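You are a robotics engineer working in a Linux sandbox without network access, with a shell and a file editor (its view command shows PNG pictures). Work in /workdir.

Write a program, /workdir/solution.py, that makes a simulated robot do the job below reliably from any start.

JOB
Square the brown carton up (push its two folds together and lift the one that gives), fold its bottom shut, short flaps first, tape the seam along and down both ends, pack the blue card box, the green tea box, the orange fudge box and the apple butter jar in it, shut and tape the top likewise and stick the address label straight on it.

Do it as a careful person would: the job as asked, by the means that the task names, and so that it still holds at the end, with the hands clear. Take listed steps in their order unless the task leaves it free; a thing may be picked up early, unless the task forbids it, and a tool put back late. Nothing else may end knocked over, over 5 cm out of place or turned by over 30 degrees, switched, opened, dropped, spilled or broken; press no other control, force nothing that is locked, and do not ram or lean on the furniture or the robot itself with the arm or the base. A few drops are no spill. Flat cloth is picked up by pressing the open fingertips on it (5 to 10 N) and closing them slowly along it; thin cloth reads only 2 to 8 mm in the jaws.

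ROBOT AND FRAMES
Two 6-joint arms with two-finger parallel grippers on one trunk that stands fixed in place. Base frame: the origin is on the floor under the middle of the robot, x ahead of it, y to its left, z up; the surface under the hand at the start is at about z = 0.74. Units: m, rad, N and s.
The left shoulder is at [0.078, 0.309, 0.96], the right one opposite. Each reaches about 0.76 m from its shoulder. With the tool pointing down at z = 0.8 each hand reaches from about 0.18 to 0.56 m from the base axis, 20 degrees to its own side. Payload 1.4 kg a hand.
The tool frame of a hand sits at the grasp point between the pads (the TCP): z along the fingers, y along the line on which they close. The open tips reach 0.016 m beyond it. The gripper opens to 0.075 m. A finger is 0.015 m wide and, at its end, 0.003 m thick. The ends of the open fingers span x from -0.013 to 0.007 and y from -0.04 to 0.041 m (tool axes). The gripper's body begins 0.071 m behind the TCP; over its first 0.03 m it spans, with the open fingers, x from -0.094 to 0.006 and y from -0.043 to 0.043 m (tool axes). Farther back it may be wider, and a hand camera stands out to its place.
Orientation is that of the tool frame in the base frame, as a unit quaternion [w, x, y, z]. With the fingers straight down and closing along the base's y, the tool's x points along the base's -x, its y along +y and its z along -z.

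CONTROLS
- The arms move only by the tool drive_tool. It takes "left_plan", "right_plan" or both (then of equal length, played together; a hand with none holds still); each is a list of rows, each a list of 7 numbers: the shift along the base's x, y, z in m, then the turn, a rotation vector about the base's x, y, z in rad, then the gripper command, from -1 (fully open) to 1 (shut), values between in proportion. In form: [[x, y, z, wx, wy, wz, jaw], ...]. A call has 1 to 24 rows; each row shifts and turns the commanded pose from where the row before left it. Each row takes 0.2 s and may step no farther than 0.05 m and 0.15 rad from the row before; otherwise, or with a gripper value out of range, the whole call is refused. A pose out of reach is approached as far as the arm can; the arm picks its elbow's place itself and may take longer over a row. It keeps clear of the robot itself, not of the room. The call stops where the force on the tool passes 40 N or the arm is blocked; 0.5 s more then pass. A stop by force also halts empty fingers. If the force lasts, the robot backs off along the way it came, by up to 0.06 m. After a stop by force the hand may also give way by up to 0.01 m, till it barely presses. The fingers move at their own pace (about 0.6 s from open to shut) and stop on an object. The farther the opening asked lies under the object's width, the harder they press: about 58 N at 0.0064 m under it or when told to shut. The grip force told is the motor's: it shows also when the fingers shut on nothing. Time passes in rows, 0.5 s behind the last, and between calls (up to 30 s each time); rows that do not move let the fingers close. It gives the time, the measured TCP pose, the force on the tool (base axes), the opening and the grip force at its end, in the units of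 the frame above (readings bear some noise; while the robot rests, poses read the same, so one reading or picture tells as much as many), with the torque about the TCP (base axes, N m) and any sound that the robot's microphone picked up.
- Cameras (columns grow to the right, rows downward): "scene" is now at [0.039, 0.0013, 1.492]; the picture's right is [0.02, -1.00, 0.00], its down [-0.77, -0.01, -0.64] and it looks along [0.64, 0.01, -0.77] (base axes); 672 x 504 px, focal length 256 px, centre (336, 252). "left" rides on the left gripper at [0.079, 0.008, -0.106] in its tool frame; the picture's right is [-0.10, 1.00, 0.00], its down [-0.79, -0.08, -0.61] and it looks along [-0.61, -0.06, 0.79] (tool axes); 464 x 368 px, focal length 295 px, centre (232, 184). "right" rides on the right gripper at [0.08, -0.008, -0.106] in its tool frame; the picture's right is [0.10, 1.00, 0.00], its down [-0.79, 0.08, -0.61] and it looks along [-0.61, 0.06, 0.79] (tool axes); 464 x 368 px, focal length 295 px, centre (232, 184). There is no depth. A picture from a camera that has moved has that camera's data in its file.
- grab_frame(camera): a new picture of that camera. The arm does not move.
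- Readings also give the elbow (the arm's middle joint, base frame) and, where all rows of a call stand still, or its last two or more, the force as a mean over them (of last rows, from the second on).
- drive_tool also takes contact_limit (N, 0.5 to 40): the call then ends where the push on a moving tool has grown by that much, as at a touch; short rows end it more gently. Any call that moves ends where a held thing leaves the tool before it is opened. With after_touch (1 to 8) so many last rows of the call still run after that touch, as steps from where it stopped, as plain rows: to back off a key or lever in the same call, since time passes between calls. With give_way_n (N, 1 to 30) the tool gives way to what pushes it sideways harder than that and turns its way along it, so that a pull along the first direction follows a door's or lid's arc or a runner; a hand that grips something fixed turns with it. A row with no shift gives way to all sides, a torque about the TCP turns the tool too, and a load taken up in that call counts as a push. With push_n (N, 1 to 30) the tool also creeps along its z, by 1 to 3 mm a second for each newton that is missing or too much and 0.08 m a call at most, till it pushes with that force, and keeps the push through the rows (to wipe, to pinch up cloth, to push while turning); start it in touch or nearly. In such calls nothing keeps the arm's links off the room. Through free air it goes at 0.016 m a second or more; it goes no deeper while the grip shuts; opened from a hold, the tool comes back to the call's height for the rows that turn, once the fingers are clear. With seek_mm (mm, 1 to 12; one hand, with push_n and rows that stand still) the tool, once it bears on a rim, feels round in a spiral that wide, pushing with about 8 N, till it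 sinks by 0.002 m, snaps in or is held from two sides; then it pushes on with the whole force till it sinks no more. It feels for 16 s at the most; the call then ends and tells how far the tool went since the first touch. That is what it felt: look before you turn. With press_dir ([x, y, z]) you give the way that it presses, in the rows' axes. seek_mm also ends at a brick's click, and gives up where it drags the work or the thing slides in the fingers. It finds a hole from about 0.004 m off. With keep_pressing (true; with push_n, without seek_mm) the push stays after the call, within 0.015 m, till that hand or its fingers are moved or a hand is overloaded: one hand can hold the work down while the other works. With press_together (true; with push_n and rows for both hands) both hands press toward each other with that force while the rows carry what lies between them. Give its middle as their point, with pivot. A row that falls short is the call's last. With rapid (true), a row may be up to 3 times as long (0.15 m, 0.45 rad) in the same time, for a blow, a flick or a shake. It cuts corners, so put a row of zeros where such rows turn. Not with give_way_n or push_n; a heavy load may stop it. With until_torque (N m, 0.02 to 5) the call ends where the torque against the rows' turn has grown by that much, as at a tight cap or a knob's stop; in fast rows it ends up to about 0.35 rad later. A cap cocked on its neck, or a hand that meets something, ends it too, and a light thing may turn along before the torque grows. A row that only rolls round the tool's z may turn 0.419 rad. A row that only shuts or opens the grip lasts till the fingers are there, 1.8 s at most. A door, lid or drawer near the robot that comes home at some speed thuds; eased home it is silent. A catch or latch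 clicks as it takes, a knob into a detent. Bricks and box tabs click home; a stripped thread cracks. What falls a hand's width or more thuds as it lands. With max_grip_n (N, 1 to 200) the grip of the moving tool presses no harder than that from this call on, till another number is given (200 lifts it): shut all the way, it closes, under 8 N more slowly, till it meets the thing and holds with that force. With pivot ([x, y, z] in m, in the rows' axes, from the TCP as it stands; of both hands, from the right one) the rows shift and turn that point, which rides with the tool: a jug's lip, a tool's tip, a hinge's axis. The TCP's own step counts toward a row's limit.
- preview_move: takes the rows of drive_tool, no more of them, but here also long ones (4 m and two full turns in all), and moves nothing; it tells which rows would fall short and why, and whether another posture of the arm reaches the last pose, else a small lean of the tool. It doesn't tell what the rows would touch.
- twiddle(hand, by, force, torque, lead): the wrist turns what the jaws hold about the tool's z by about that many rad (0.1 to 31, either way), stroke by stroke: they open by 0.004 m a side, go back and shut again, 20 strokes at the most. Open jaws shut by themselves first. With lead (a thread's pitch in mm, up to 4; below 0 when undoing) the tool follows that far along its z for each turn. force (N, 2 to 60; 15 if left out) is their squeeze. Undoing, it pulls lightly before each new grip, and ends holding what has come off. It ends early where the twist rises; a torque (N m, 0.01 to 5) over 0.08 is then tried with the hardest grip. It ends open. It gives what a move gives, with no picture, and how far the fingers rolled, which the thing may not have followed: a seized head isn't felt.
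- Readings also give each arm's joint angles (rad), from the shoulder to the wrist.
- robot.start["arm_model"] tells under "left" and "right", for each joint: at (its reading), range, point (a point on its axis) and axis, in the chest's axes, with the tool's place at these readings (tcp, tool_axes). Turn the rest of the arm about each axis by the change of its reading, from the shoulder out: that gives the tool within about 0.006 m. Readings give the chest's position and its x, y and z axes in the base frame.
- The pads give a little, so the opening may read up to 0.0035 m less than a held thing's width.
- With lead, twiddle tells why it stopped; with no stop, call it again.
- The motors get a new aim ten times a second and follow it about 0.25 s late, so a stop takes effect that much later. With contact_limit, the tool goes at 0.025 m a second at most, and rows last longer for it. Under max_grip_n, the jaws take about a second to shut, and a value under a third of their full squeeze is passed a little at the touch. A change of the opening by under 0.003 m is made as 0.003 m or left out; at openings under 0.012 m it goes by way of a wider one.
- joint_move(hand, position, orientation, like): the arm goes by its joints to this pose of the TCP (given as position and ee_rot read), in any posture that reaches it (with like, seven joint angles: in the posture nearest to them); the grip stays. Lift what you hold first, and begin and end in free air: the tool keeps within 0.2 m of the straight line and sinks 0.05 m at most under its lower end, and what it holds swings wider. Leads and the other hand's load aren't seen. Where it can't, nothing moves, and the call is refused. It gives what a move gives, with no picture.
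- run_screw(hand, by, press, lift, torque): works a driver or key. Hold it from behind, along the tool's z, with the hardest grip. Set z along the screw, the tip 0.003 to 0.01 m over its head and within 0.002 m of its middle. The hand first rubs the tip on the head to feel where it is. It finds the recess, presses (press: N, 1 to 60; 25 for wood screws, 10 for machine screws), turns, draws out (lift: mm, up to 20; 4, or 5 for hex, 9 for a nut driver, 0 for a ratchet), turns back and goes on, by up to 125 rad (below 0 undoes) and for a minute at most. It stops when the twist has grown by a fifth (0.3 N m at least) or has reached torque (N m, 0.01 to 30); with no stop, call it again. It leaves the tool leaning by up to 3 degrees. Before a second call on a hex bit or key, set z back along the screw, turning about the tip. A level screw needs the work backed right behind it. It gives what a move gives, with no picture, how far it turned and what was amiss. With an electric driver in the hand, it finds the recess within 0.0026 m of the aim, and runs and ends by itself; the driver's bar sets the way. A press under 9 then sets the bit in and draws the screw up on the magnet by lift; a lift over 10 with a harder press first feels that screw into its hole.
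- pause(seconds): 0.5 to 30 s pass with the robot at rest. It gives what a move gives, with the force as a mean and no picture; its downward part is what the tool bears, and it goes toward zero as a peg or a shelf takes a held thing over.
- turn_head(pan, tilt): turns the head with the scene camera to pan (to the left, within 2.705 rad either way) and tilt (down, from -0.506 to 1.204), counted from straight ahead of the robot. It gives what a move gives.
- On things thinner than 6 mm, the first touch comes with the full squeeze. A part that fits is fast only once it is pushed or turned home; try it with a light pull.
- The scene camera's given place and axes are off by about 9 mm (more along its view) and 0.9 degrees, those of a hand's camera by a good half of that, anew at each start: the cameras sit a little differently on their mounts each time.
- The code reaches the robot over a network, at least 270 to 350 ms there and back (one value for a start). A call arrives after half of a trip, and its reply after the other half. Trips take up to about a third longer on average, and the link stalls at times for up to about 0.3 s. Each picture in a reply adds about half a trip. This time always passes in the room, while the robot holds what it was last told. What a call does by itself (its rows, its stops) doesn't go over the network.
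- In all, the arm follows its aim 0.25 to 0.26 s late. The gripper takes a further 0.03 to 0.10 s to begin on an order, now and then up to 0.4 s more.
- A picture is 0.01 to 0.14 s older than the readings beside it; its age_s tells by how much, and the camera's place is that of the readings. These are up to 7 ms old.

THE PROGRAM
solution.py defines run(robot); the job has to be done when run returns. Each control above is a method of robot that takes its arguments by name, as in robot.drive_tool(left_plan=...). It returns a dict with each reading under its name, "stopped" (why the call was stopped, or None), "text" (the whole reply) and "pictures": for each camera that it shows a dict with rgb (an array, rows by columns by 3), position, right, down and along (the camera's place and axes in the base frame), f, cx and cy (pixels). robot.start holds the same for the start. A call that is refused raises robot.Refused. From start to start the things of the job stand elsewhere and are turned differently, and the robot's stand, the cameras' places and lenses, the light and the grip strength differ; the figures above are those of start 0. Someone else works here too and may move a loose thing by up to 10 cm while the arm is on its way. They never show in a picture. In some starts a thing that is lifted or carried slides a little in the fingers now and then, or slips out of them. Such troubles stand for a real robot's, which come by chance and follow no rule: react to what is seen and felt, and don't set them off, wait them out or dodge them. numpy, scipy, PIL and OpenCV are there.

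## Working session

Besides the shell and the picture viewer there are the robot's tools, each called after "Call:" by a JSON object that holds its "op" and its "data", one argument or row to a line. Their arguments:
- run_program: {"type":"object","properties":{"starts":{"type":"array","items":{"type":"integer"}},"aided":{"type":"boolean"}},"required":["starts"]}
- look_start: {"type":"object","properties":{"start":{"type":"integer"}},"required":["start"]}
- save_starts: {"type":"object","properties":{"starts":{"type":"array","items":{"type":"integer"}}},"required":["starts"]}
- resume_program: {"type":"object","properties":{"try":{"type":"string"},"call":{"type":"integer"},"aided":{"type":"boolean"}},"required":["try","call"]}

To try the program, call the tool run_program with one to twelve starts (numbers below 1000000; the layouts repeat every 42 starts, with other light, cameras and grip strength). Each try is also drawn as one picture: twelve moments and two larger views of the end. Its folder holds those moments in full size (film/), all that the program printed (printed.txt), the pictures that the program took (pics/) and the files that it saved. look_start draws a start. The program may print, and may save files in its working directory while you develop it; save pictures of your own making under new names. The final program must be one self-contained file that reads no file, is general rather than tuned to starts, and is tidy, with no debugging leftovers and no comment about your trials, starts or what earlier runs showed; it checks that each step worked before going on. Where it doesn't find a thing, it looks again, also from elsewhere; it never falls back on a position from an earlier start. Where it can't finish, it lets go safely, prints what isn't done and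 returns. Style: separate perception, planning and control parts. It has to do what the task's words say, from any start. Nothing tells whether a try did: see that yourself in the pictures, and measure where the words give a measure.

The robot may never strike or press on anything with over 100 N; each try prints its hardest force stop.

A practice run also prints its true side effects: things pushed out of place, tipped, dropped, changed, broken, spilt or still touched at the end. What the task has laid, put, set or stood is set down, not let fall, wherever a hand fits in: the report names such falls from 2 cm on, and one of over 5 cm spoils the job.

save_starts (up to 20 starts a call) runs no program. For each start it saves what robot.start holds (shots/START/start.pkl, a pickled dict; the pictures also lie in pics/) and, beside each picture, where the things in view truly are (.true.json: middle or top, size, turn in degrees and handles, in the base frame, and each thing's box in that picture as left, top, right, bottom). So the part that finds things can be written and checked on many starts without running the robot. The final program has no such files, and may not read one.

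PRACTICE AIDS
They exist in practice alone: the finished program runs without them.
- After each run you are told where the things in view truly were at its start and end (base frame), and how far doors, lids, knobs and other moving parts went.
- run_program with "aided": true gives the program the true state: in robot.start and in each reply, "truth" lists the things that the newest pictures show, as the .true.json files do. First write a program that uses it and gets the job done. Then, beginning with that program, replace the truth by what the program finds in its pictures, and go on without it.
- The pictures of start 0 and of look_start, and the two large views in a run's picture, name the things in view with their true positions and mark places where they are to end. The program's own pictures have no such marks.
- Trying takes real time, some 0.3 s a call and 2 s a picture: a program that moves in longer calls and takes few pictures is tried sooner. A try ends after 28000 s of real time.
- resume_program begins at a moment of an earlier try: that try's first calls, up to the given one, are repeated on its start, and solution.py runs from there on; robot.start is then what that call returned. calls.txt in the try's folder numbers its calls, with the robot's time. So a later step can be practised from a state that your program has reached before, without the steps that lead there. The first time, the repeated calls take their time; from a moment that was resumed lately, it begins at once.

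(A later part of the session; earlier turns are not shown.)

```bash
cd /workdir && ls && wc -l src/* && cat src/00* src/10_geometry.py src/20_robot.py
```

```text
__pycache__
build.py
core.py
crop.py
cs.py
dv.py
e_cal.py
e_err.py
e_survey.py
hm.py
lay.py
lib.py
mock.py
mont.py
old
pics
runs
s1.py
s2.py
s3.py
s4.py
sc.py
shots
solution.py
src
start0
t_cal.py
t_cal2.py
t_cal3.py
t_cal4.py
t_cal5.py
t_cal6.py
t_cam.py
t_cov.py
t_err.py
t_lay.py
t_per.py
t_pnp.py
t_tip.py
v
vis.py
  150 src/10_geometry.py
  135 src/20_robot.py
  190 src/30_things.py
  302 src/40_perception.py
  174 src/50_planning.py
   17 src/60_scripts.py
  169 src/70_control.py
   18 src/hook.py
 1155 total
"""Erect a flat carton, tape its bottom, pack four goods, tape its top and label it.

Parts: geometry, robot model, things, perception, planning, control, the job.
Units are m, N and s; joint angles are in rad and all other angles in degrees.
A carton's frame has x pointing away from the robot, y along the seam to the left, z up.
"""
import itertools
from dataclasses import dataclass, field, replace

import cv2
import numpy as np
from scipy.optimize import least_squares
from scipy.spatial import cKDTree
from scipy.spatial.transform import Rotation


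class Setback(Exception):
    """A step did not go as it should; it may be tried again."""


# ======================================================================================
# Geometry
# ======================================================================================

def V(*values):
    return np.array(values, float)


UP = V(0, 0, 1)
NIL = V(0, 0, 0)
TABLE_Z = 0.74


def axis_turn(axis, degrees):
    """Rotation matrices about a base axis, one for each angle given."""
    angle = np.radians(degrees)
    i, j = (axis + 1) % 3, (axis + 2) % 3
    turn = np.zeros(np.shape(angle) + (3, 3))
    turn[..., axis, axis] = 1
    turn[..., i, i] = turn[..., j, j] = np.cos(angle)
    turn[..., j, i], turn[..., i, j] = np.sin(angle), -np.sin(angle)
    return turn


def Rx(degrees):
    return axis_turn(0, degrees)


def Ry(degrees):
    return axis_turn(1, degrees)


def Rz(degrees):
    return axis_turn(2, degrees)


def turn_of(vector):
    return Rotation.from_rotvec(vector).as_matrix()


def turn_between(first, second):
    """Rotation vector, in base axes, that takes the first orientation to the second."""
    return Rotation.from_matrix(second @ np.swapaxes(first, -1, -2)).as_rotvec()


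def turned(turn, vector):
    return np.einsum('...ij,...j->...i', turn, vector)


def vectors(x, y, z):
    return np.stack(np.broadcast_arrays(x, y, z), -1).astype(float)


def length(vector):
    return np.linalg.norm(vector, axis=-1)


def sind(degrees):
    return np.sin(np.radians(degrees))


def cosd(degrees):
    return np.cos(np.radians(degrees))


def heading(vector):
    return np.degrees(np.arctan2(vector[..., 1], vector[..., 0]))


def wrapped(degrees, period=360):
    return (degrees + period / 2) % period - period / 2


@dataclass
class Frame:
    origin: np.ndarray
    axes: np.ndarray

    @staticmethod
    def level(x, y, yaw, z=TABLE_Z):
        return Frame(V(x, y, z), Rz(yaw))

    def at(self, x, y, z):
        return self.place(vectors(x, y, z))

    def along(self, x, y, z):
        return vectors(x, y, z) @ self.axes.T

    def place(self, points):
        return self.origin + points @ self.axes.T

    def local(self, points):
        return (points - self.origin) @ self.axes

    def child(self, offset, turn=np.eye(3)):
        return Frame(self.place(offset), self.axes @ turn)

    def box(self, low, high):
        return Box(self.place(np.add(low, high) / 2), self.axes, np.abs(np.subtract(high, low)) / 2)


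BASE = Frame(NIL, np.eye(3))
CORNERS = np.array(list(itertools.product((-1, 1), repeat=3)), float)


@dataclass
class Box(Frame):
    half: np.ndarray

    def corners(self):
        return self.place(CORNERS * self.half)

    def distance(self, points):
        """Signed distance of points from the box."""
        beyond = np.abs(self.local(points)) - self.half
        x, y, z = np.moveaxis(beyond, -1, 0)
        depth = np.maximum(np.maximum(x, y), z)
        outside = np.maximum(beyond, 0)
        return np.sqrt(np.einsum('...i,...i', outside, outside)) + np.minimum(depth, 0)

    def balls(self, spacing=0.05):
        """Balls (x, y, z, radius) that roughly fill the box."""
        radius = max(self.half.min(), 0.012)
        reach = np.maximum(self.half - 0.7 * radius, 0)
        lines = [np.linspace(-r, r, int(np.ceil(2 * r / spacing)) + 1) if r > 0.3 * radius else [0]
                 for r in reach]
        centres = self.place(np.array(list(itertools.product(*lines)), float))
        return np.c_[centres, np.full(len(centres), radius)]


# ======================================================================================
# Robot model
# ======================================================================================

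DOWN = np.diag([-1.0, 1.0, -1.0])       # fingers down, closing along y, camera toward the robot
TIP = V(0, 0, 0.016)                    # fingertips in the tool frame
OPEN = 0.075
PLATFORM = BASE.box((-0.3, -0.45, 0.6), (0.16, 0.45, 0.893))
TRUNK = BASE.box((-0.1, -0.07, 0.8), (0.07, 0.07, 1.6))

# Balls round one half of a hand: x, y, z, radius and the share of the opening added to y.
HALF_HAND = np.array(
    [(0, .001, .013, .004, .5), (-.002, .003, -.003, .007, .5), (-.004, .005, -.022, .01, .5),
     (-.005, .009, -.042, .012, .5), (-.028, .008, -.048, .012, .5), (-.006, .011, -.06, .013, .5),
     (-.035, .011, -.062, .012, .5), (-.062, .011, -.066, .01, .5)]
    + [ball for x in (-.009, -.044, -.079)
       for ball in ((x, .03, -.086, .017, 0), (x, .016, -.08, .012, .5))])
HAND = np.vstack([np.stack([HALF_HAND, HALF_HAND * (1, -1, 1, 1, -1)], 1).reshape(-1, 5),
                  [(-.044, 0, -.115, .032, 0), (-.044, 0, -.15, .032, 0), (.085, 0, -.11, .022, 0),
                   (.045, 0, -.115, .009, 0), (.015, 0, -.115, .009, 0)]])
# The ends of the shut fingers: back and front edge, half the thickness and z of some sections.
SECTIONS = [np.array([(x, y, z) for x in (back, front) for y in (-half, half)])
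            for back, front, half, z in ((-.005, .005, .002, .016), (-.011, .006, .004, .006),
                                         (-.028, .006, .011, -.019), (-.058, .006, .02, -.045))]
SHUT_FINGERS = [np.vstack(pair) for pair in zip(SECTIONS, SECTIONS[1:])]
FINGER_BALLS = 8                        # the first balls of HAND cover the ends of the fingers


class Arm:
    """Kinematics and bulk of one arm; every method also takes stacks of poses.

    Joints are told as the motors read them. The links stand otherwise, by their sag and by errors
    (of each joint's zero, then of the arm's place) that are found by calibration.
    """

    LOW = V(-2.583, -1.536, 0.035, -1.536, 0.035, -2.059)
    HIGH = V(3.019, 2.059, 3.054, 1.536, 3.107, 2.059)
    STIFFNESS = V(80, 80, 80, 10, 10, 10)
    FLEX = V(0, 0.0008, 0.0009, 0.007, 0.017, 0)
    UPPER, FORE, CRANK, LINK = 0.264, np.hypot(0.245, 0.06), np.arctan2(0.06, 0.245), 0.074
    WRIST_TO_TCP = V(0.0439, 0, 0.1663)
    PARKED = V(-1.5, -0.4, 1.95, 0.9, np.pi / 2, 0)

    def __init__(self, name, side):
        self.name, self.side = name, side
        self.root = V(0.06, 0.3 * side, 0.96)
        self.errors = np.zeros(9)

    def sag(self, joints):
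        _, lift, bend, nod, sway, _ = np.moveaxis(joints, -1, 0)
        pitch = lift + bend + nod - np.pi / 2
        at_nod = np.cos(pitch) * (1.09 + 0.62 * np.sin(sway))
        at_bend = at_nod + 4.9 * np.sin(lift + bend - self.CRANK)
        return self.FLEX * np.stack([0 * lift, at_bend + 8.4 * np.sin(lift), at_bend, at_nod,
                                     0.62 * np.cos(sway) * np.sin(pitch), 0 * lift], -1)

    def chain(self, joints, errors=None):
        """TCP, tool axes, and a point on and the direction of each joint's axis."""
        errors = self.errors if errors is None else errors
        tcp, turn, points, axes = self.ideal(joints + errors[:6] + self.sag(joints))
        return tcp + errors[6:], turn, points + errors[6:], axes

    def ideal(self, joints):
        """The chain as the robot reckons it."""
        swing, lift, bend, nod, sway, roll = np.moveaxis(joints, -1, 0)[..., None]
        out = turned(Rz(np.degrees(-self.side * swing[..., 0])), V(1, 0, 0))
        across = np.cross(UP, out)
        shoulder = self.root + 0.02 * out
        elbow = shoulder + self.UPPER * (np.sin(lift) * out + np.cos(lift) * UP)
        fore = lift + bend - self.CRANK
        knuckle = elbow + self.FORE * (np.sin(fore) * out + np.cos(fore) * UP)
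        pitch = lift + bend + nod - np.pi / 2
        link, top = np.cos(pitch) * out - np.sin(pitch) * UP, np.sin(pitch) * out + np.cos(pitch) * UP
        wrist = knuckle + self.LINK * link
        z = np.sin(sway) * link - self.side * np.cos(sway) * across
        x = -np.cos(roll) * top - self.side * np.sin(roll) * np.cross(top, z)
        turn = np.stack([x, np.cross(z, x), z], -1)
        points = np.stack([self.root + 0 * out, shoulder, elbow, knuckle, wrist, wrist], -2)
        axes = np.stack([-self.side * UP + 0 * out, across, across, across,
                         self.side * top, -self.side * z], -2)
        return wrist + turn @ self.WRIST_TO_TCP, turn, points, axes

    def solve(self, tcp, turn):
        """Joint angles for a pose, and their margin from the limits (below 0: out of reach)."""
        wrist = tcp - turn @ self.WRIST_TO_TCP - self.root - self.errors[6:]
        swing = np.arctan2(wrist[..., 1], wrist[..., 0])
        out = vectors(np.cos(swing), np.sin(swing), 0)
        x, z = turn[..., 0], turn[..., 2]
        sway = np.arcsin(np.clip((z * np.cross(UP, out)).sum(-1), -1, 1))
        pitch = np.arctan2(-z[..., 2], (z * out).sum(-1))
        far = length(wrist[..., :2]) - 0.02 - self.LINK * np.cos(pitch)
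        high = wrist[..., 2] + self.LINK * np.sin(pitch)
        span = np.hypot(far, high)
        cosine = (span ** 2 - self.UPPER ** 2 - self.FORE ** 2) / (2 * self.UPPER * self.FORE)
        bend = np.arccos(np.clip(cosine, -1, 1))
        lift = np.arctan2(far, high) - np.arctan2(self.FORE * np.sin(bend),
                                                  self.UPPER + self.FORE * np.cos(bend))
        top = out * np.sin(pitch)[..., None] + UP * np.cos(pitch)[..., None]
        roll = np.arctan2((x * np.cross(top, z)).sum(-1), -(x * top).sum(-1))
        joints = np.stack([-self.side * swing, lift, bend + self.CRANK,
                           pitch - lift - bend - self.CRANK + np.pi / 2,
                           np.pi / 2 + self.side * sway, -self.side * roll], -1)
        joints = joints - self.errors[:6] - self.sag(joints)
        margin = np.minimum(joints - self.LOW, self.HIGH - joints).min(-1)
        margin = np.minimum(margin, (self.UPPER + self.FORE - 0.004 - span) * 10)
        return joints, np.minimum(margin, (length(wrist[..., :2]) - 0.08) * 5)

    def jacobian(self, joints, spot):
        """Shift of a spot on the tool for each joint (6 by 3)."""
        tcp, turn, points, axes = self.chain(joints)
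        return np.cross(axes, (tcp + turn @ spot)[..., None, :] - points)

    def balls(self, joints, gap=0.0, held=None):
        """Centres and radii of balls round the hand, what it holds and the arm, in this order."""
        tcp, turn, points, axes = self.chain(joints)
        carried = HAND[:, :4] + np.outer(HAND[:, 4], V(0, gap, 0, 0))
        if held is not None:
            carried = np.vstack([carried, held])
        _, shoulder, elbow, knuckle, wrist, _ = np.moveaxis(points, -2, 0)
        bow = np.cross(knuckle - elbow, axes[..., 2, :]) * 0.055 / self.FORE
        links = [wrist, (wrist + knuckle) / 2, knuckle, elbow]
        links += [elbow + (knuckle - elbow) * t + bow * (1 - t) for t in (0.15, 0.35, 0.55, 0.75)]
        links += [shoulder + (elbow - shoulder) * t for t in (0.5, 0.75)]
        centres = tcp[..., None, :] + carried[:, :3] @ np.swapaxes(turn, -1, -2)
        return (np.concatenate([centres, np.stack(links, -2)], -2),
                np.r_[carried[:, 3], 0.035, 0.035, 0.04, 0.05, [0.04] * 6])


LEFT, RIGHT = ARMS = Arm('left', 1), Arm('right', -1)


def other(arm):
    return RIGHT if arm is LEFT else LEFT

cat: 'src/00*': No such file or directory
```

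```bash
cd /workdir && cat src/30_things.py src/50_planning.py src/60_scripts.py
```

```text
# ======================================================================================
# Things
# ======================================================================================

def disc(radius, *heights):
    angles = np.arange(0, 360, 22.5)
    return np.vstack([vectors(radius * cosd(angles), radius * sind(angles), z) for z in heights])


@dataclass(frozen=True)
class Thing:
    """Something that stands on the table: boxes give its bulk, hulls its outline in a picture."""
    x: float
    y: float
    yaw: float

    @property
    def frame(self):
        return Frame.level(self.x, self.y, self.yaw)

    def boxes(self):
        raise NotImplementedError

    def hulls(self):
        return [box.corners() for box in self.boxes()]

    def holes(self):
        return []

    def apart(self, other):
        return np.hypot(self.x - other.x, self.y - other.y)


@dataclass(frozen=True)
class Table(Thing):
    """Its frame lies in the middle of the near edge."""
    DEPTH, WIDTH = 0.65, 1.2

    def boxes(self):
        return [self.frame.box((0, -self.WIDTH / 2, -0.03), (self.DEPTH, self.WIDTH / 2, 0))]

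    def hulls(self):
        return [self.boxes()[0].corners()[1::2]]

    def inset(self, points):
        """How far points lie within the edges."""
        x, y, _ = np.moveaxis(self.frame.local(points), -1, 0)
        return np.min([x, self.DEPTH - x, self.WIDTH / 2 - np.abs(y)], 0)


@dataclass(frozen=True)
class Leaflet(Thing):
    """A board that leans away from the robot; its frame lies on its foot."""
    WIDTH, HEIGHT, LEAN = 0.42, 0.297, 28

    def boxes(self):
        return [self.frame.child(NIL, Ry(self.LEAN)).box((-0.004, -self.WIDTH / 2, 0),
                                                         (0.05, self.WIDTH / 2, self.HEIGHT))]

    def hulls(self):
        return [self.frame.child(NIL, Ry(self.LEAN)).box((0, -self.WIDTH / 2, 0),
                                                         (0, self.WIDTH / 2, self.HEIGHT)).corners()]


LABEL = V(0.114, 0.076, 0)


@dataclass(frozen=True)
class Feeder(Thing):
    """The label lies on top and juts out toward the frame's -x."""
    HEIGHT, LABEL_AT = 0.075, -0.026

    def boxes(self):
        return [self.frame.box((-0.056, -0.057, 0), (0.056, 0.057, self.HEIGHT)), self.label()]

    def label(self):
        return Box(self.frame.at(self.LABEL_AT, 0, self.HEIGHT), self.frame.axes, LABEL / 2)

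    def hulls(self):
        return [self.boxes()[0].corners()]

    def holes(self):
        return [self.label().corners()]


@dataclass(frozen=True)
class Good(Thing):
    name: str
    size: tuple
    tint: tuple                         # log of red over green and of green over blue
    tolerance: tuple                    # spread in hue and least share of the tint's strength
    round: bool = False
    z: float = TABLE_Z

    @property
    def frame(self):
        return Frame.level(self.x, self.y, self.yaw, self.z)

    def boxes(self):
        long, wide, high = self.size
        return [self.frame.box((-long / 2, -wide / 2, 0), (long / 2, wide / 2, high))]

    def hulls(self):
        """Of the jar, only the lid."""
        long, _, high = self.size
        return [self.frame.place(disc(long / 2, high - 0.011, high))] if self.round else super().hulls()


GOODS = [Good(0, 0, 0, 'blue card box', (0.09, 0.058, 0.02), (-0.33, -0.55), (0.5, 0.3)),
         Good(0, 0, 0, 'green tea box', (0.1, 0.052, 0.038), (-0.42, 0.46), (0.5, 0.22)),
         Good(0, 0, 0, 'orange fudge box', (0.075, 0.048, 0.03), (0.62, 0.8), (0.4, 0.5)),
         Good(0, 0, 0, 'apple butter jar', (0.048, 0.048, 0.048), (0.17, 0.63), (0.27, 0.4), round=True)]


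@dataclass(frozen=True)
class Gun(Thing):
    """The tape gun on its side; its frame lies under the roller, with x from handle to roller."""
    ROLL = V(-0.117, 0.056, 0)
    MIDDLE = 0.029                      # height of the tape's and the handle's middle

    def handle(self):
        return self.frame.box((-0.294, 0.02, 0.013), (-0.175, 0.045, 0.045))

    def boxes(self):
        return [self.handle(), self.frame.box((-0.12, -0.013, 0), (0.013, 0.035, 0.056)),
                *[self.frame.child(self.ROLL, Rz(yaw)).box((-0.056, -0.03, 0), (0.056, 0.03, 0.058))
                  for yaw in (0, 60, 120)]]

    def hulls(self):
        """Only the red parts: handle and hub."""
        return [self.handle().corners(), self.frame.place(self.ROLL + disc(0.038, 0.056))]


@dataclass(frozen=True)
class Carton(Thing):
    """The carton, lying on a long wall or standing on one end, with its frame on the table.

    The lead end faces the robot or is up. Flap angles count inward from straight on; those of the
    lead end are, as it stands, the near, right, far and left flap's.
    """
    standing: bool = False
    shear: float = 2.0                  # angle between the walls: 0 flat, 90 square
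    near: float = 0.0
    right: float = 0.0
    far: float = 0.0
    left: float = 0.0
    tail_shut: bool = False

    LONG, WIDE, WALL, FLAP, CARD = 0.2234, 0.1634, 0.101, 0.08, 0.0035

    @property
    def rim(self):
        """Frame in the middle of the upper flaps' hinges, as the carton stands."""
        return self.frame.child(V(0, 0, self.WALL + (2 * self.CARD if self.tail_shut else self.FLAP + 0.001)))

    def panels(self):
        """The four corners of each wall, then of each lead flap, then of each open tail flap."""
        slant = self.WIDE * V(sind(self.shear), -cosd(self.shear), 0)
        first = V(0, self.LONG / 2, 0) - (slant / 2 if self.standing else 0)
        ring = first + np.array([NIL, V(0, -self.LONG, 0), V(0, -self.LONG, 0) + slant, slant])
        start, end = ring, np.roll(ring, -1, 0)
        inward = np.cross(UP, end - start) / length(end - start)[:, None]
        angles = V(self.near, self.right, self.far, self.left)[:, None]
        sunk = V(0, 0.004, 0, 0.004)[:, None] * UP
        reach = self.FLAP * (cosd(angles) * UP + sind(angles) * inward)

        def strip(low, high):
            return np.stack([start + low, end + low, end + high, start + high], 1)
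        quads = [strip(-self.WALL * UP, NIL), strip(-sunk, reach - sunk)]
        if not self.tail_shut:
            quads.append(strip(-self.WALL * UP, sunk - (self.WALL + self.FLAP) * UP))
        elif self.standing:
            quads[0] = strip(-(self.WALL + self.CARD) * UP, NIL)
        if self.standing:
            return self.rim.place(np.concatenate(quads))
        return self.frame.child(V(-self.WALL / 2, 0, self.CARD), Ry(-90)).place(np.concatenate(quads))

    def hulls(self):
        panels = self.panels()
        return [*panels, panels[:4, :2].reshape(-1, 3)] if self.tail_shut else list(panels)

    def boxes(self):
        boxes = []
        for a, b, _, d in self.panels():
            u, v = (b - a) / length(b - a), (d - a) / length(d - a)
            boxes.append(Box((b + d) / 2, np.c_[u, v, np.cross(u, v)],
                             V(length(b - a), length(d - a), self.CARD) / 2))
        return boxes


# ======================================================================================
# Planning: paths, reach and clearance
# ======================================================================================

@dataclass
class Path:
    """Course of one spot of a hand, with the tool's axes, the opening and the push at each key.

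    Arrays with one more leading axis hold variants of the same course.
    """
    arm: Arm
    points: np.ndarray
    turns: np.ndarray
    gaps: np.ndarray = 0.0
    pushes: np.ndarray = (0, 0, 0)
    spot: np.ndarray = tuple(TIP)
    held: np.ndarray = None             # balls, in the tool frame, round what the hand holds
    cost: float = 0.0

    def __post_init__(self):
        self.spot = np.asarray(self.spot, float)
        shape = np.broadcast_shapes((1,), np.shape(self.points)[:-1], np.shape(self.turns)[:-2],
                                    np.shape(self.gaps), np.shape(self.pushes)[:-1])
        for name, tail in (('points', (3,)), ('turns', (3, 3)), ('gaps', ()), ('pushes', (3,))):
            setattr(self, name, np.broadcast_to(np.asarray(getattr(self, name), float), shape + tail))

    def __len__(self):
        return len(self.points)

    def __getitem__(self, keys):
        return replace(self, points=self.points[keys], turns=self.turns[keys],
                       gaps=self.gaps[keys], pushes=self.pushes[keys])

    def __add__(self, later):
        """This course and then a later one, both told by the later one's spot."""
        first = replace(self, points=self.tcp() + self.turns @ later.spot)
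        return replace(later, **{name: np.concatenate([getattr(first, name), getattr(later, name)])
                                 for name in ('points', 'turns', 'gaps', 'pushes')})

    def tcp(self):
        return self.points - self.turns @ self.spot

    def shifted(self, shift, **changes):
        return replace(self, points=self.points + shift, **changes)

    def joints(self):
        return self.arm.solve(self.tcp(), self.turns)

    def aims(self):
        """Joint angles to command so that the soft joints give the pushes, and their margin."""
        joints, margin = self.joints()
        if self.pushes.any():
            joints = joints + turned(self.arm.jacobian(joints, self.spot), self.pushes) / Arm.STIFFNESS
            margin = np.minimum(margin, np.minimum(joints - Arm.LOW, Arm.HIGH - joints).min(-1))
        return joints, margin

    def steps(self, step):
        """How many rows each leg between two keys needs."""
        return np.ceil(np.max([length(np.diff(self.points, axis=0)) / step,
                               length(turn_between(self.turns[:-1], self.turns[1:])) / min(0.13, 8 * step),
                               length(np.diff(self.pushes, axis=0)) / 2.5,
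                               np.ones(len(self) - 1)], 0) - 1e-6).astype(int)

    def divided(self, counts):
        """The course after its first key, with each leg cut into so many equal parts."""
        leg = np.repeat(np.arange(len(counts)), counts)
        part = np.concatenate([np.arange(1, n + 1) / n for n in counts])[:, None]
        swing = turn_between(self.turns[leg], self.turns[leg + 1]) * part

        def between(values):
            return values[leg] + (values[leg + 1] - values[leg]) * part
        return replace(self, points=between(self.points), turns=turn_of(swing) @ self.turns[leg],
                       gaps=between(self.gaps[:, None])[:, 0], pushes=between(self.pushes))

    def swept(self):
        """Balls (x, y, z, radius) that the arm fills along the course."""
        centres, radii = self.arm.balls(self.joints()[0], self.gaps.max(), self.held)
        return np.c_[centres.reshape(-1, 3), np.tile(radii, len(self))]


def choices(*values):
    """Every combination of the values given, as columns that broadcast against a path's keys."""
    return np.array(list(itertools.product(*values)), float).T[..., None]


@dataclass
class Room:
    """What an arm has to keep clear of. Finger ends and held things may meet the touched boxes."""
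    boxes: list
    touched: list = ()
    balls: np.ndarray = None

    MARGIN = 0.03

    def touching(self, *boxes):
        return replace(self, touched=[*self.touched, *boxes])

    def beside(self, path):
        """The room with the other arm on the given path."""
        return replace(self, balls=path.swept())

    def clearance(self, arm, joints, gap=0.0, held=None):
        centres, radii = arm.balls(joints, gap, held)
        shy = np.ones(len(radii), bool)
        shy[:FINGER_BALLS] = shy[len(HAND):len(radii) - 10] = False
        least = np.full(centres.shape[:-2], 1.0)
        for boxes, some in (([PLATFORM, TRUNK, *self.boxes], slice(None)), (self.touched, shy)):
            for box in boxes:
                least = np.minimum(least, (box.distance(centres[..., some, :]) - radii[some]).min(-1))
        if self.balls is not None:
            flat = centres.reshape(-1, 3)
            near = self.balls[((self.balls[:, :3] > flat.min(0) - 0.12)
                               & (self.balls[:, :3] < flat.max(0) + 0.12)).all(1)]
            apart = np.full(len(flat), 1.0)
            for radius in np.unique(near[:, 3]):
                tree = cKDTree(near[near[:, 3] == radius, :3])
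                apart = np.minimum(apart, tree.query(flat, distance_upper_bound=0.15)[0] - radius)
            least = np.minimum(least, (apart.reshape(centres.shape[:-1]) - radii).min(-1) - 0.008)
        return least

    def best(self, variants, costs=0.0):
        """The variant of a path that is best in reach, clearance and its own cost."""
        if variants.points.ndim == 2:
            variants = variants[None]
        joints, margin = variants.joints()[0], variants.aims()[1].min(-1)
        costs = np.ravel(costs) + 4 * np.maximum(1 - margin / 0.25, 0) ** 2
        order = [i for i in np.argsort(costs) if margin[i] > 0.02]
        choice, lowest = None, np.inf
        for some in (order[i:i + 40] for i in range(0, len(order), 40)):
            if costs[some[0]] >= lowest:
                break
            clear = self.clearance(variants.arm, joints[some], variants.gaps.max(), variants.held).min(-1)
            total = np.where(clear > 0, costs[some] + 6 * np.maximum(1 - clear / self.MARGIN, 0) ** 2, np.inf)
            if total.min() < lowest:
                choice, lowest = some[total.argmin()], total.min()
        if choice is None:
            raise Setback(f'the {variants.arm.name} hand has no {"room" if order else "reach"} for the move')
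        return replace(variants[choice], cost=lowest)

    def route(self, arm, start, goal, gap, held):
        """Postures, ending with the goal, between which the arm can go straight in joint space."""
        weights = V(0.4, 0.4, 0.3, 0.22, 0.18, 0.12)
        ends = np.array([start, goal])
        at_ends = self.clearance(arm, ends, gap, held) - 0.002

        def apart(first, second):
            return length((first - second) * weights)

        def free(first, second):
            first, second = np.broadcast_arrays(np.atleast_2d(first), np.atleast_2d(second))
            parts = np.linspace(0, 1, int(apart(first, second).max() / 0.02) + 3)[:, None]
            postures = first[:, None] + (second - first)[:, None] * parts
            wanted = np.minimum(self.MARGIN, (at_ends + 0.15 * apart(postures[..., None, :], ends)).min(-1))
            return (self.clearance(arm, postures, gap, held) >= wanted).all(-1)

        if free(start, goal)[0]:
            return [goal]
        random = np.random.default_rng(0)
        for spread in (0.25, 0.45, 0.7, 0.7):
            vias = start + (goal - start) * random.uniform(-0.2, 1.2, (160, 1)).clip(0, 1)
            vias = vias + spread * (random.normal(size=(160, 6)) - V(0, 0.6, 0.3, 0, 0, 0))
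            vias = vias.clip(Arm.LOW + (0.1, 0.5, 0.5, 0.1, 0.4, 0.1), Arm.HIGH - (0.1, 0.1, 0.3, 0.1, 0.4, 0.1))
            vias = vias[(arm.solve(*arm.chain(vias)[:2])[1] > 0.05)
                        & (self.clearance(arm, vias, gap, held) > self.MARGIN)][:60]
            if not len(vias):
                continue
            first, last = vias[free(start, vias)], vias[free(goal, vias)]
            ways = apart(start, first)[:, None] + apart(first[:, None], last) + apart(last, goal)
            i, j = np.unravel_index(np.argsort(ways, None)[:60], ways.shape)
            for k in np.flatnonzero(free(first[i], last[j]))[:1] if len(i) else ():
                return [first[i[k]], last[j[k]], goal]
        raise Setback(f'the {arm.name} arm finds no free way')


# ======================================================================================
# Planning: the moves of each step
# ======================================================================================

def showing_postures(arm, view, room):
    """Postures in which the shut fingers' tip is seen, clear of the arm, against a plain ground."""
    random = np.random.default_rng(0)
    tips = random.uniform((0.24, -0.2, 0.86), (0.52, 0.42, 1.0), (12000, 3)) * (1, arm.side, 1) + (0, -0.1, 0)
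    turns = Rotation.random(len(tips), random).as_matrix()
    joints, margin = arm.solve(tips - turns @ TIP, turns)
    fine = (margin > 0.15) & (turns[:, 2, 2] < 0) & view.read(view.plain(), tips)
    joints, rays = joints[fine], (view.origin - tips[fine]) / length(view.origin - tips[fine])[:, None]
    centres, radii = arm.balls(joints)
    apart = length(np.cross(centres - tips[fine, None], rays[:, None])) - radii
    return joints[(apart[:, FINGER_BALLS:].min(1) > 0.022) & (room.clearance(arm, joints) > 0.04)]
```

```bash
cd /workdir && cat src/70_control.py src/hook.py build.py
```

```text
# ======================================================================================
# Control
# ======================================================================================

class Driver:
    """Moves the arms along paths. A push is made by aiming beyond the place with the soft joints."""

    def __init__(self, robot):
        self.robot = robot
        self.reading = dict(robot.start)
        self.heard = []
        self.aim, self.key, self.bias, self.give = {}, {}, {}, {}
        self.load = dict.fromkeys(ARMS)         # weight and its centre in the tool frame
        for arm in ARMS:
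            self.restart(arm, self.gap(arm))

    def joints(self, arm):
        return np.array(self.reading[f'{arm.name}_joint angles'])[[0, 1, 3, 4, 5, 6]]

    def pose(self, arm):
        return Frame(*arm.chain(self.joints(arm))[:2])

    def read_pose(self, arm):
        """The pose as the robot reckons it, in which its rows count."""
        w, x, y, z = self.reading[f'{arm.name}_ee_rot']
        return Frame(V(*self.reading[f'{arm.name}_position']), Rotation.from_quat([x, y, z, w]).as_matrix())

    def gap(self, arm):
        return self.reading[f'{arm.name}_finger_gap']

    def where(self, arm, spot=TIP):
        return self.pose(arm).place(spot)

    def here(self, arm):
        """The hand's measured pose as a path of one key."""
        key, pose = self.key[arm], self.pose(arm)
        return replace(key, points=pose.place(key.spot), turns=pose.axes, pushes=NIL)

    def error(self, arm):
        """From where the hand's spot is to where it should be."""
        key = self.key[arm]
        return key.points[0] - self.where(arm, key.spot)

    def restart(self, arm, gap, held=None):
        pose = self.pose(arm)
        self.aim[arm] = self.read_pose(arm)
        self.key[arm] = Path(arm, pose.place(TIP), pose.axes, gap, held=held)
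        self.bias[arm] = self.give[arm] = NIL

    def call(self, name, **arguments):
        try:
            reply = getattr(self.robot, name)(**arguments)
        except self.robot.Refused as refusal:
            raise Setback(f'{name} was refused: {refusal}') from None
        self.reading.update(reply)
        if reply.get('heard'):
            self.heard.append(reply['heard'])
        return reply

    def pause(self, seconds):
        self.call('pause', seconds=seconds)

    def command(self, paths, **options):
        """Send the keys of the paths, which are close together, as rows."""
        courses = {}
        for path in paths:
            arm = path.arm
            joints = replace(path, pushes=path.pushes + self.bias[arm]).aims()[0]
            if self.load[arm]:
                weight, centre = self.load[arm]
                joints = joints + weight * arm.jacobian(path.joints()[0], centre)[..., 2] / Arm.STIFFNESS
            tcp, turns = arm.ideal(joints.clip(Arm.LOW + (0.02, 0.02, 0.4, 0.02, 0.1, 0.02), Arm.HIGH - 0.02))[:2]
            courses[arm] = (Path(arm, self.aim[arm].origin, self.aim[arm].axes, path.gaps[0], spot=NIL)
                            + Path(arm, tcp, turns, path.gaps, spot=NIL))
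        counts = np.max([course.steps(0.048) for course in courses.values()], 0)
        courses = {arm: course[:1] + course.divided(counts) for arm, course in courses.items()}
        for first in range(0, counts.sum(), 24):
            plans = {}
            for arm, course in courses.items():
                part = course[first:first + 25]
                plans[f'{arm.name}_plan'] = np.c_[np.diff(part.points, axis=0),
                                                  turn_between(part.turns[:-1], part.turns[1:]),
                                                  np.clip(1 - 2 * part.gaps[1:] / OPEN, -1, 1)].tolist()
            reply = self.call('drive_tool', **plans, **options)
            for arm, course in courses.items():
                last = min(first + 24, len(course) - 1)
                self.aim[arm] = Frame(course.points[last], course.turns[last])
            if reply['stopped'] or 'out of reach' in reply['text']:
                for path in paths:
                    self.restart(path.arm, self.key[path.arm].gaps[0], path.held)
                raise Setback(reply['stopped'] or 'an arm fell short')
        for path in paths:
            self.key[path.arm] = path[-1:].shifted(-self.give[path.arm])

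    def follow(self, *paths, step=0.02, every=200, steer=(), press=(), guard=None):
        """Go along the paths together, looking at the readings after every so many rows.

        Arms in steer are brought back to their paths. Arms in press are steered across their push
        and go along it as far as it takes to keep it up. A lag over guard ends the move.
        """
        courses = [self.key[path.arm] + path for path in paths]
        if any(course[1:].joints()[1].min() < -0.02 for course in courses):
            raise Setback('the move is out of reach')
        counts = np.max([course.steps(step) for course in courses], 0)
        courses = [course.divided(counts) for course in courses]
        for first in range(0, counts.sum(), every):
            self.command([course[first:first + every].shifted(self.give[course.arm]) for course in courses])
            for path in paths:
                if guard and length(self.error(path.arm)) > guard:
                    raise Setback(f'the {path.arm.name} hand met something')
                if path.arm in steer or path.arm in press:
                    self.correct(path.arm, path.arm in press)

    def correct(self, arm, pressing=False):
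        key, error = self.key[arm], self.error(arm)
        directions = np.eye(3)
        self.give[arm] = NIL
        if pressing and length(key.pushes[0]) > 1:
            normal, *across = np.linalg.svd(key.pushes)[2]
            directions = np.array(across)
            self.give[arm] = -normal * np.clip(error @ normal, -0.025, 0.025)
        jacobian = arm.jacobian(self.joints(arm), key.spot) @ directions.T
        softness = jacobian.T @ (jacobian / Arm.STIFFNESS[:, None])
        bias = self.bias[arm] + 0.6 * np.linalg.solve(softness, directions @ error) @ directions
        self.bias[arm] = bias * min(1, (4 if pressing else 7) / max(length(bias), 1e-9))

    def settle(self, *arms, within=0.0015, tries=5):
        """Work off what friction leaves between free hands and their places."""
        for _ in range(tries):
            off = [arm for arm in arms if length(self.error(arm)) > within]
            if not off:
                break
            for arm in off:
                self.correct(arm)
            self.command([self.key[arm] for arm in off])

    def relax(self, *arms):
        """Stop pushing and stay where the hands are."""
        for arm in arms:
            self.bias[arm] = self.give[arm] = NIL
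            self.key[arm] = replace(self.here(arm), pushes=self.key[arm].pushes)
        self.follow(*[self.here(arm) for arm in arms])

    def grip(self, arm, gap, force=200):
        """Move the fingers alone and tell the opening that they come to."""
        self.key[arm] = replace(self.key[arm], gaps=gap)
        jaw = float(np.clip(1 - 2 * gap / OPEN, -1, 1))
        self.call('drive_tool', **{f'{arm.name}_plan': [[0] * 6 + [jaw]]}, max_grip_n=force)
        return self.gap(arm)

    def travel(self, path, room):
        """Go through free air to the first key of a path."""
        arm, goal = path.arm, replace(path[:1], pushes=NIL)
        room = room.beside(self.here(other(arm)))
        gap = max(goal.gaps[0], self.gap(arm)) if goal.held is None else self.gap(arm)
        postures = [self.joints(arm), *room.route(arm, self.joints(arm), goal.joints()[0][0], gap, goal.held)]
        stride = 0.11 if goal.held is None else 0.07
        joints = np.concatenate([[*np.linspace(a, b, int(np.abs(b - a).max() / stride) + 2)[1:], b]
                                 for a, b in zip(postures, postures[1:])])
        tcp, turns = arm.chain(joints)[:2]
        self.bias[arm] = self.give[arm] = NIL
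        self.command([replace(goal, points=tcp + turns @ goal.spot, turns=turns)])
        pose, aim = self.read_pose(arm), self.aim[arm]
        off, skew = pose.origin - aim.origin, turn_between(aim.axes, pose.axes)
        if goal.held is None and length(off) < 0.04:
            share = 0.9 if length(off) > 0.008 or length(skew) > 0.06 else 0.3
            self.aim[arm] = Frame(aim.origin + share * off, turn_of(share * skew) @ aim.axes)


import pickle,base64,zlib,time
np.set_printoptions(precision=3,suppress=True,linewidth=200)
CHECK=None
class Dev:
    def __init__(s,robot):
        s.robot=robot; s.start=robot.start; s.Refused=robot.Refused; s.n=CHECK[1] if CHECK else 0; s.log=[]; s.calls=[]; s.last=dict(robot.start); s.truth={}; s.note=''
    def __getattr__(s,name):
        def f(**k):
            r=getattr(s.robot,name)(**k); s.n+=1; s.last.update(r)
            for t in r.get('truth') or []: s.truth[t['name']]=t
            s.calls.append((s.n,name,{a:b for a,b in r.items() if a not in('pictures','truth','text')}))
            if name=='grab_frame':
                d={a:b for a,b in s.last.items() if a not in('pictures','arm_model','text')}; p=dict(r['pictures'][k['camera']])
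                p['rgb']=cv2.imencode('.png',p['rgb'])[1]; d.update(pic=p,camera=k['camera'],n=s.n,note=s.note); s.log.append(d)
            return r
        return f
    def save(s):
        pickle.dump(s.log,open('log.pkl','wb')); pickle.dump(s.calls,open('calls.pkl','wb'))
"""build.py [dev_file [RUN STEP]] : solution.py = src parts (+ dev hook, + checkpoint of an earlier run)"""
import sys,glob,base64,pickle
code=''.join(open(f).read() for f in sorted(glob.glob('/workdir/src/[0-9]*.py')))
open('/workdir/core.py','w').write(code)
if len(sys.argv)>1:
    code+='\n\n'+open('/workdir/src/hook.py').read()+open(sys.argv[1]).read()
    if len(sys.argv)>2:
        d=sorted(glob.glob('/workdir/runs/%s_*'%sys.argv[2]))[-1]; C=pickle.load(open(d+'/checks.pkl','rb'))
        n,blob=C[sys.argv[3]]; code+='\nCHECK=(%r,%d,%r)\n'%(sys.argv[3],n,base64.b64encode(blob).decode()); print('resume',d.split('/')[-1],'call',n)
open('/workdir/solution.py','w').write(code); compile(code,'s','exec')
```

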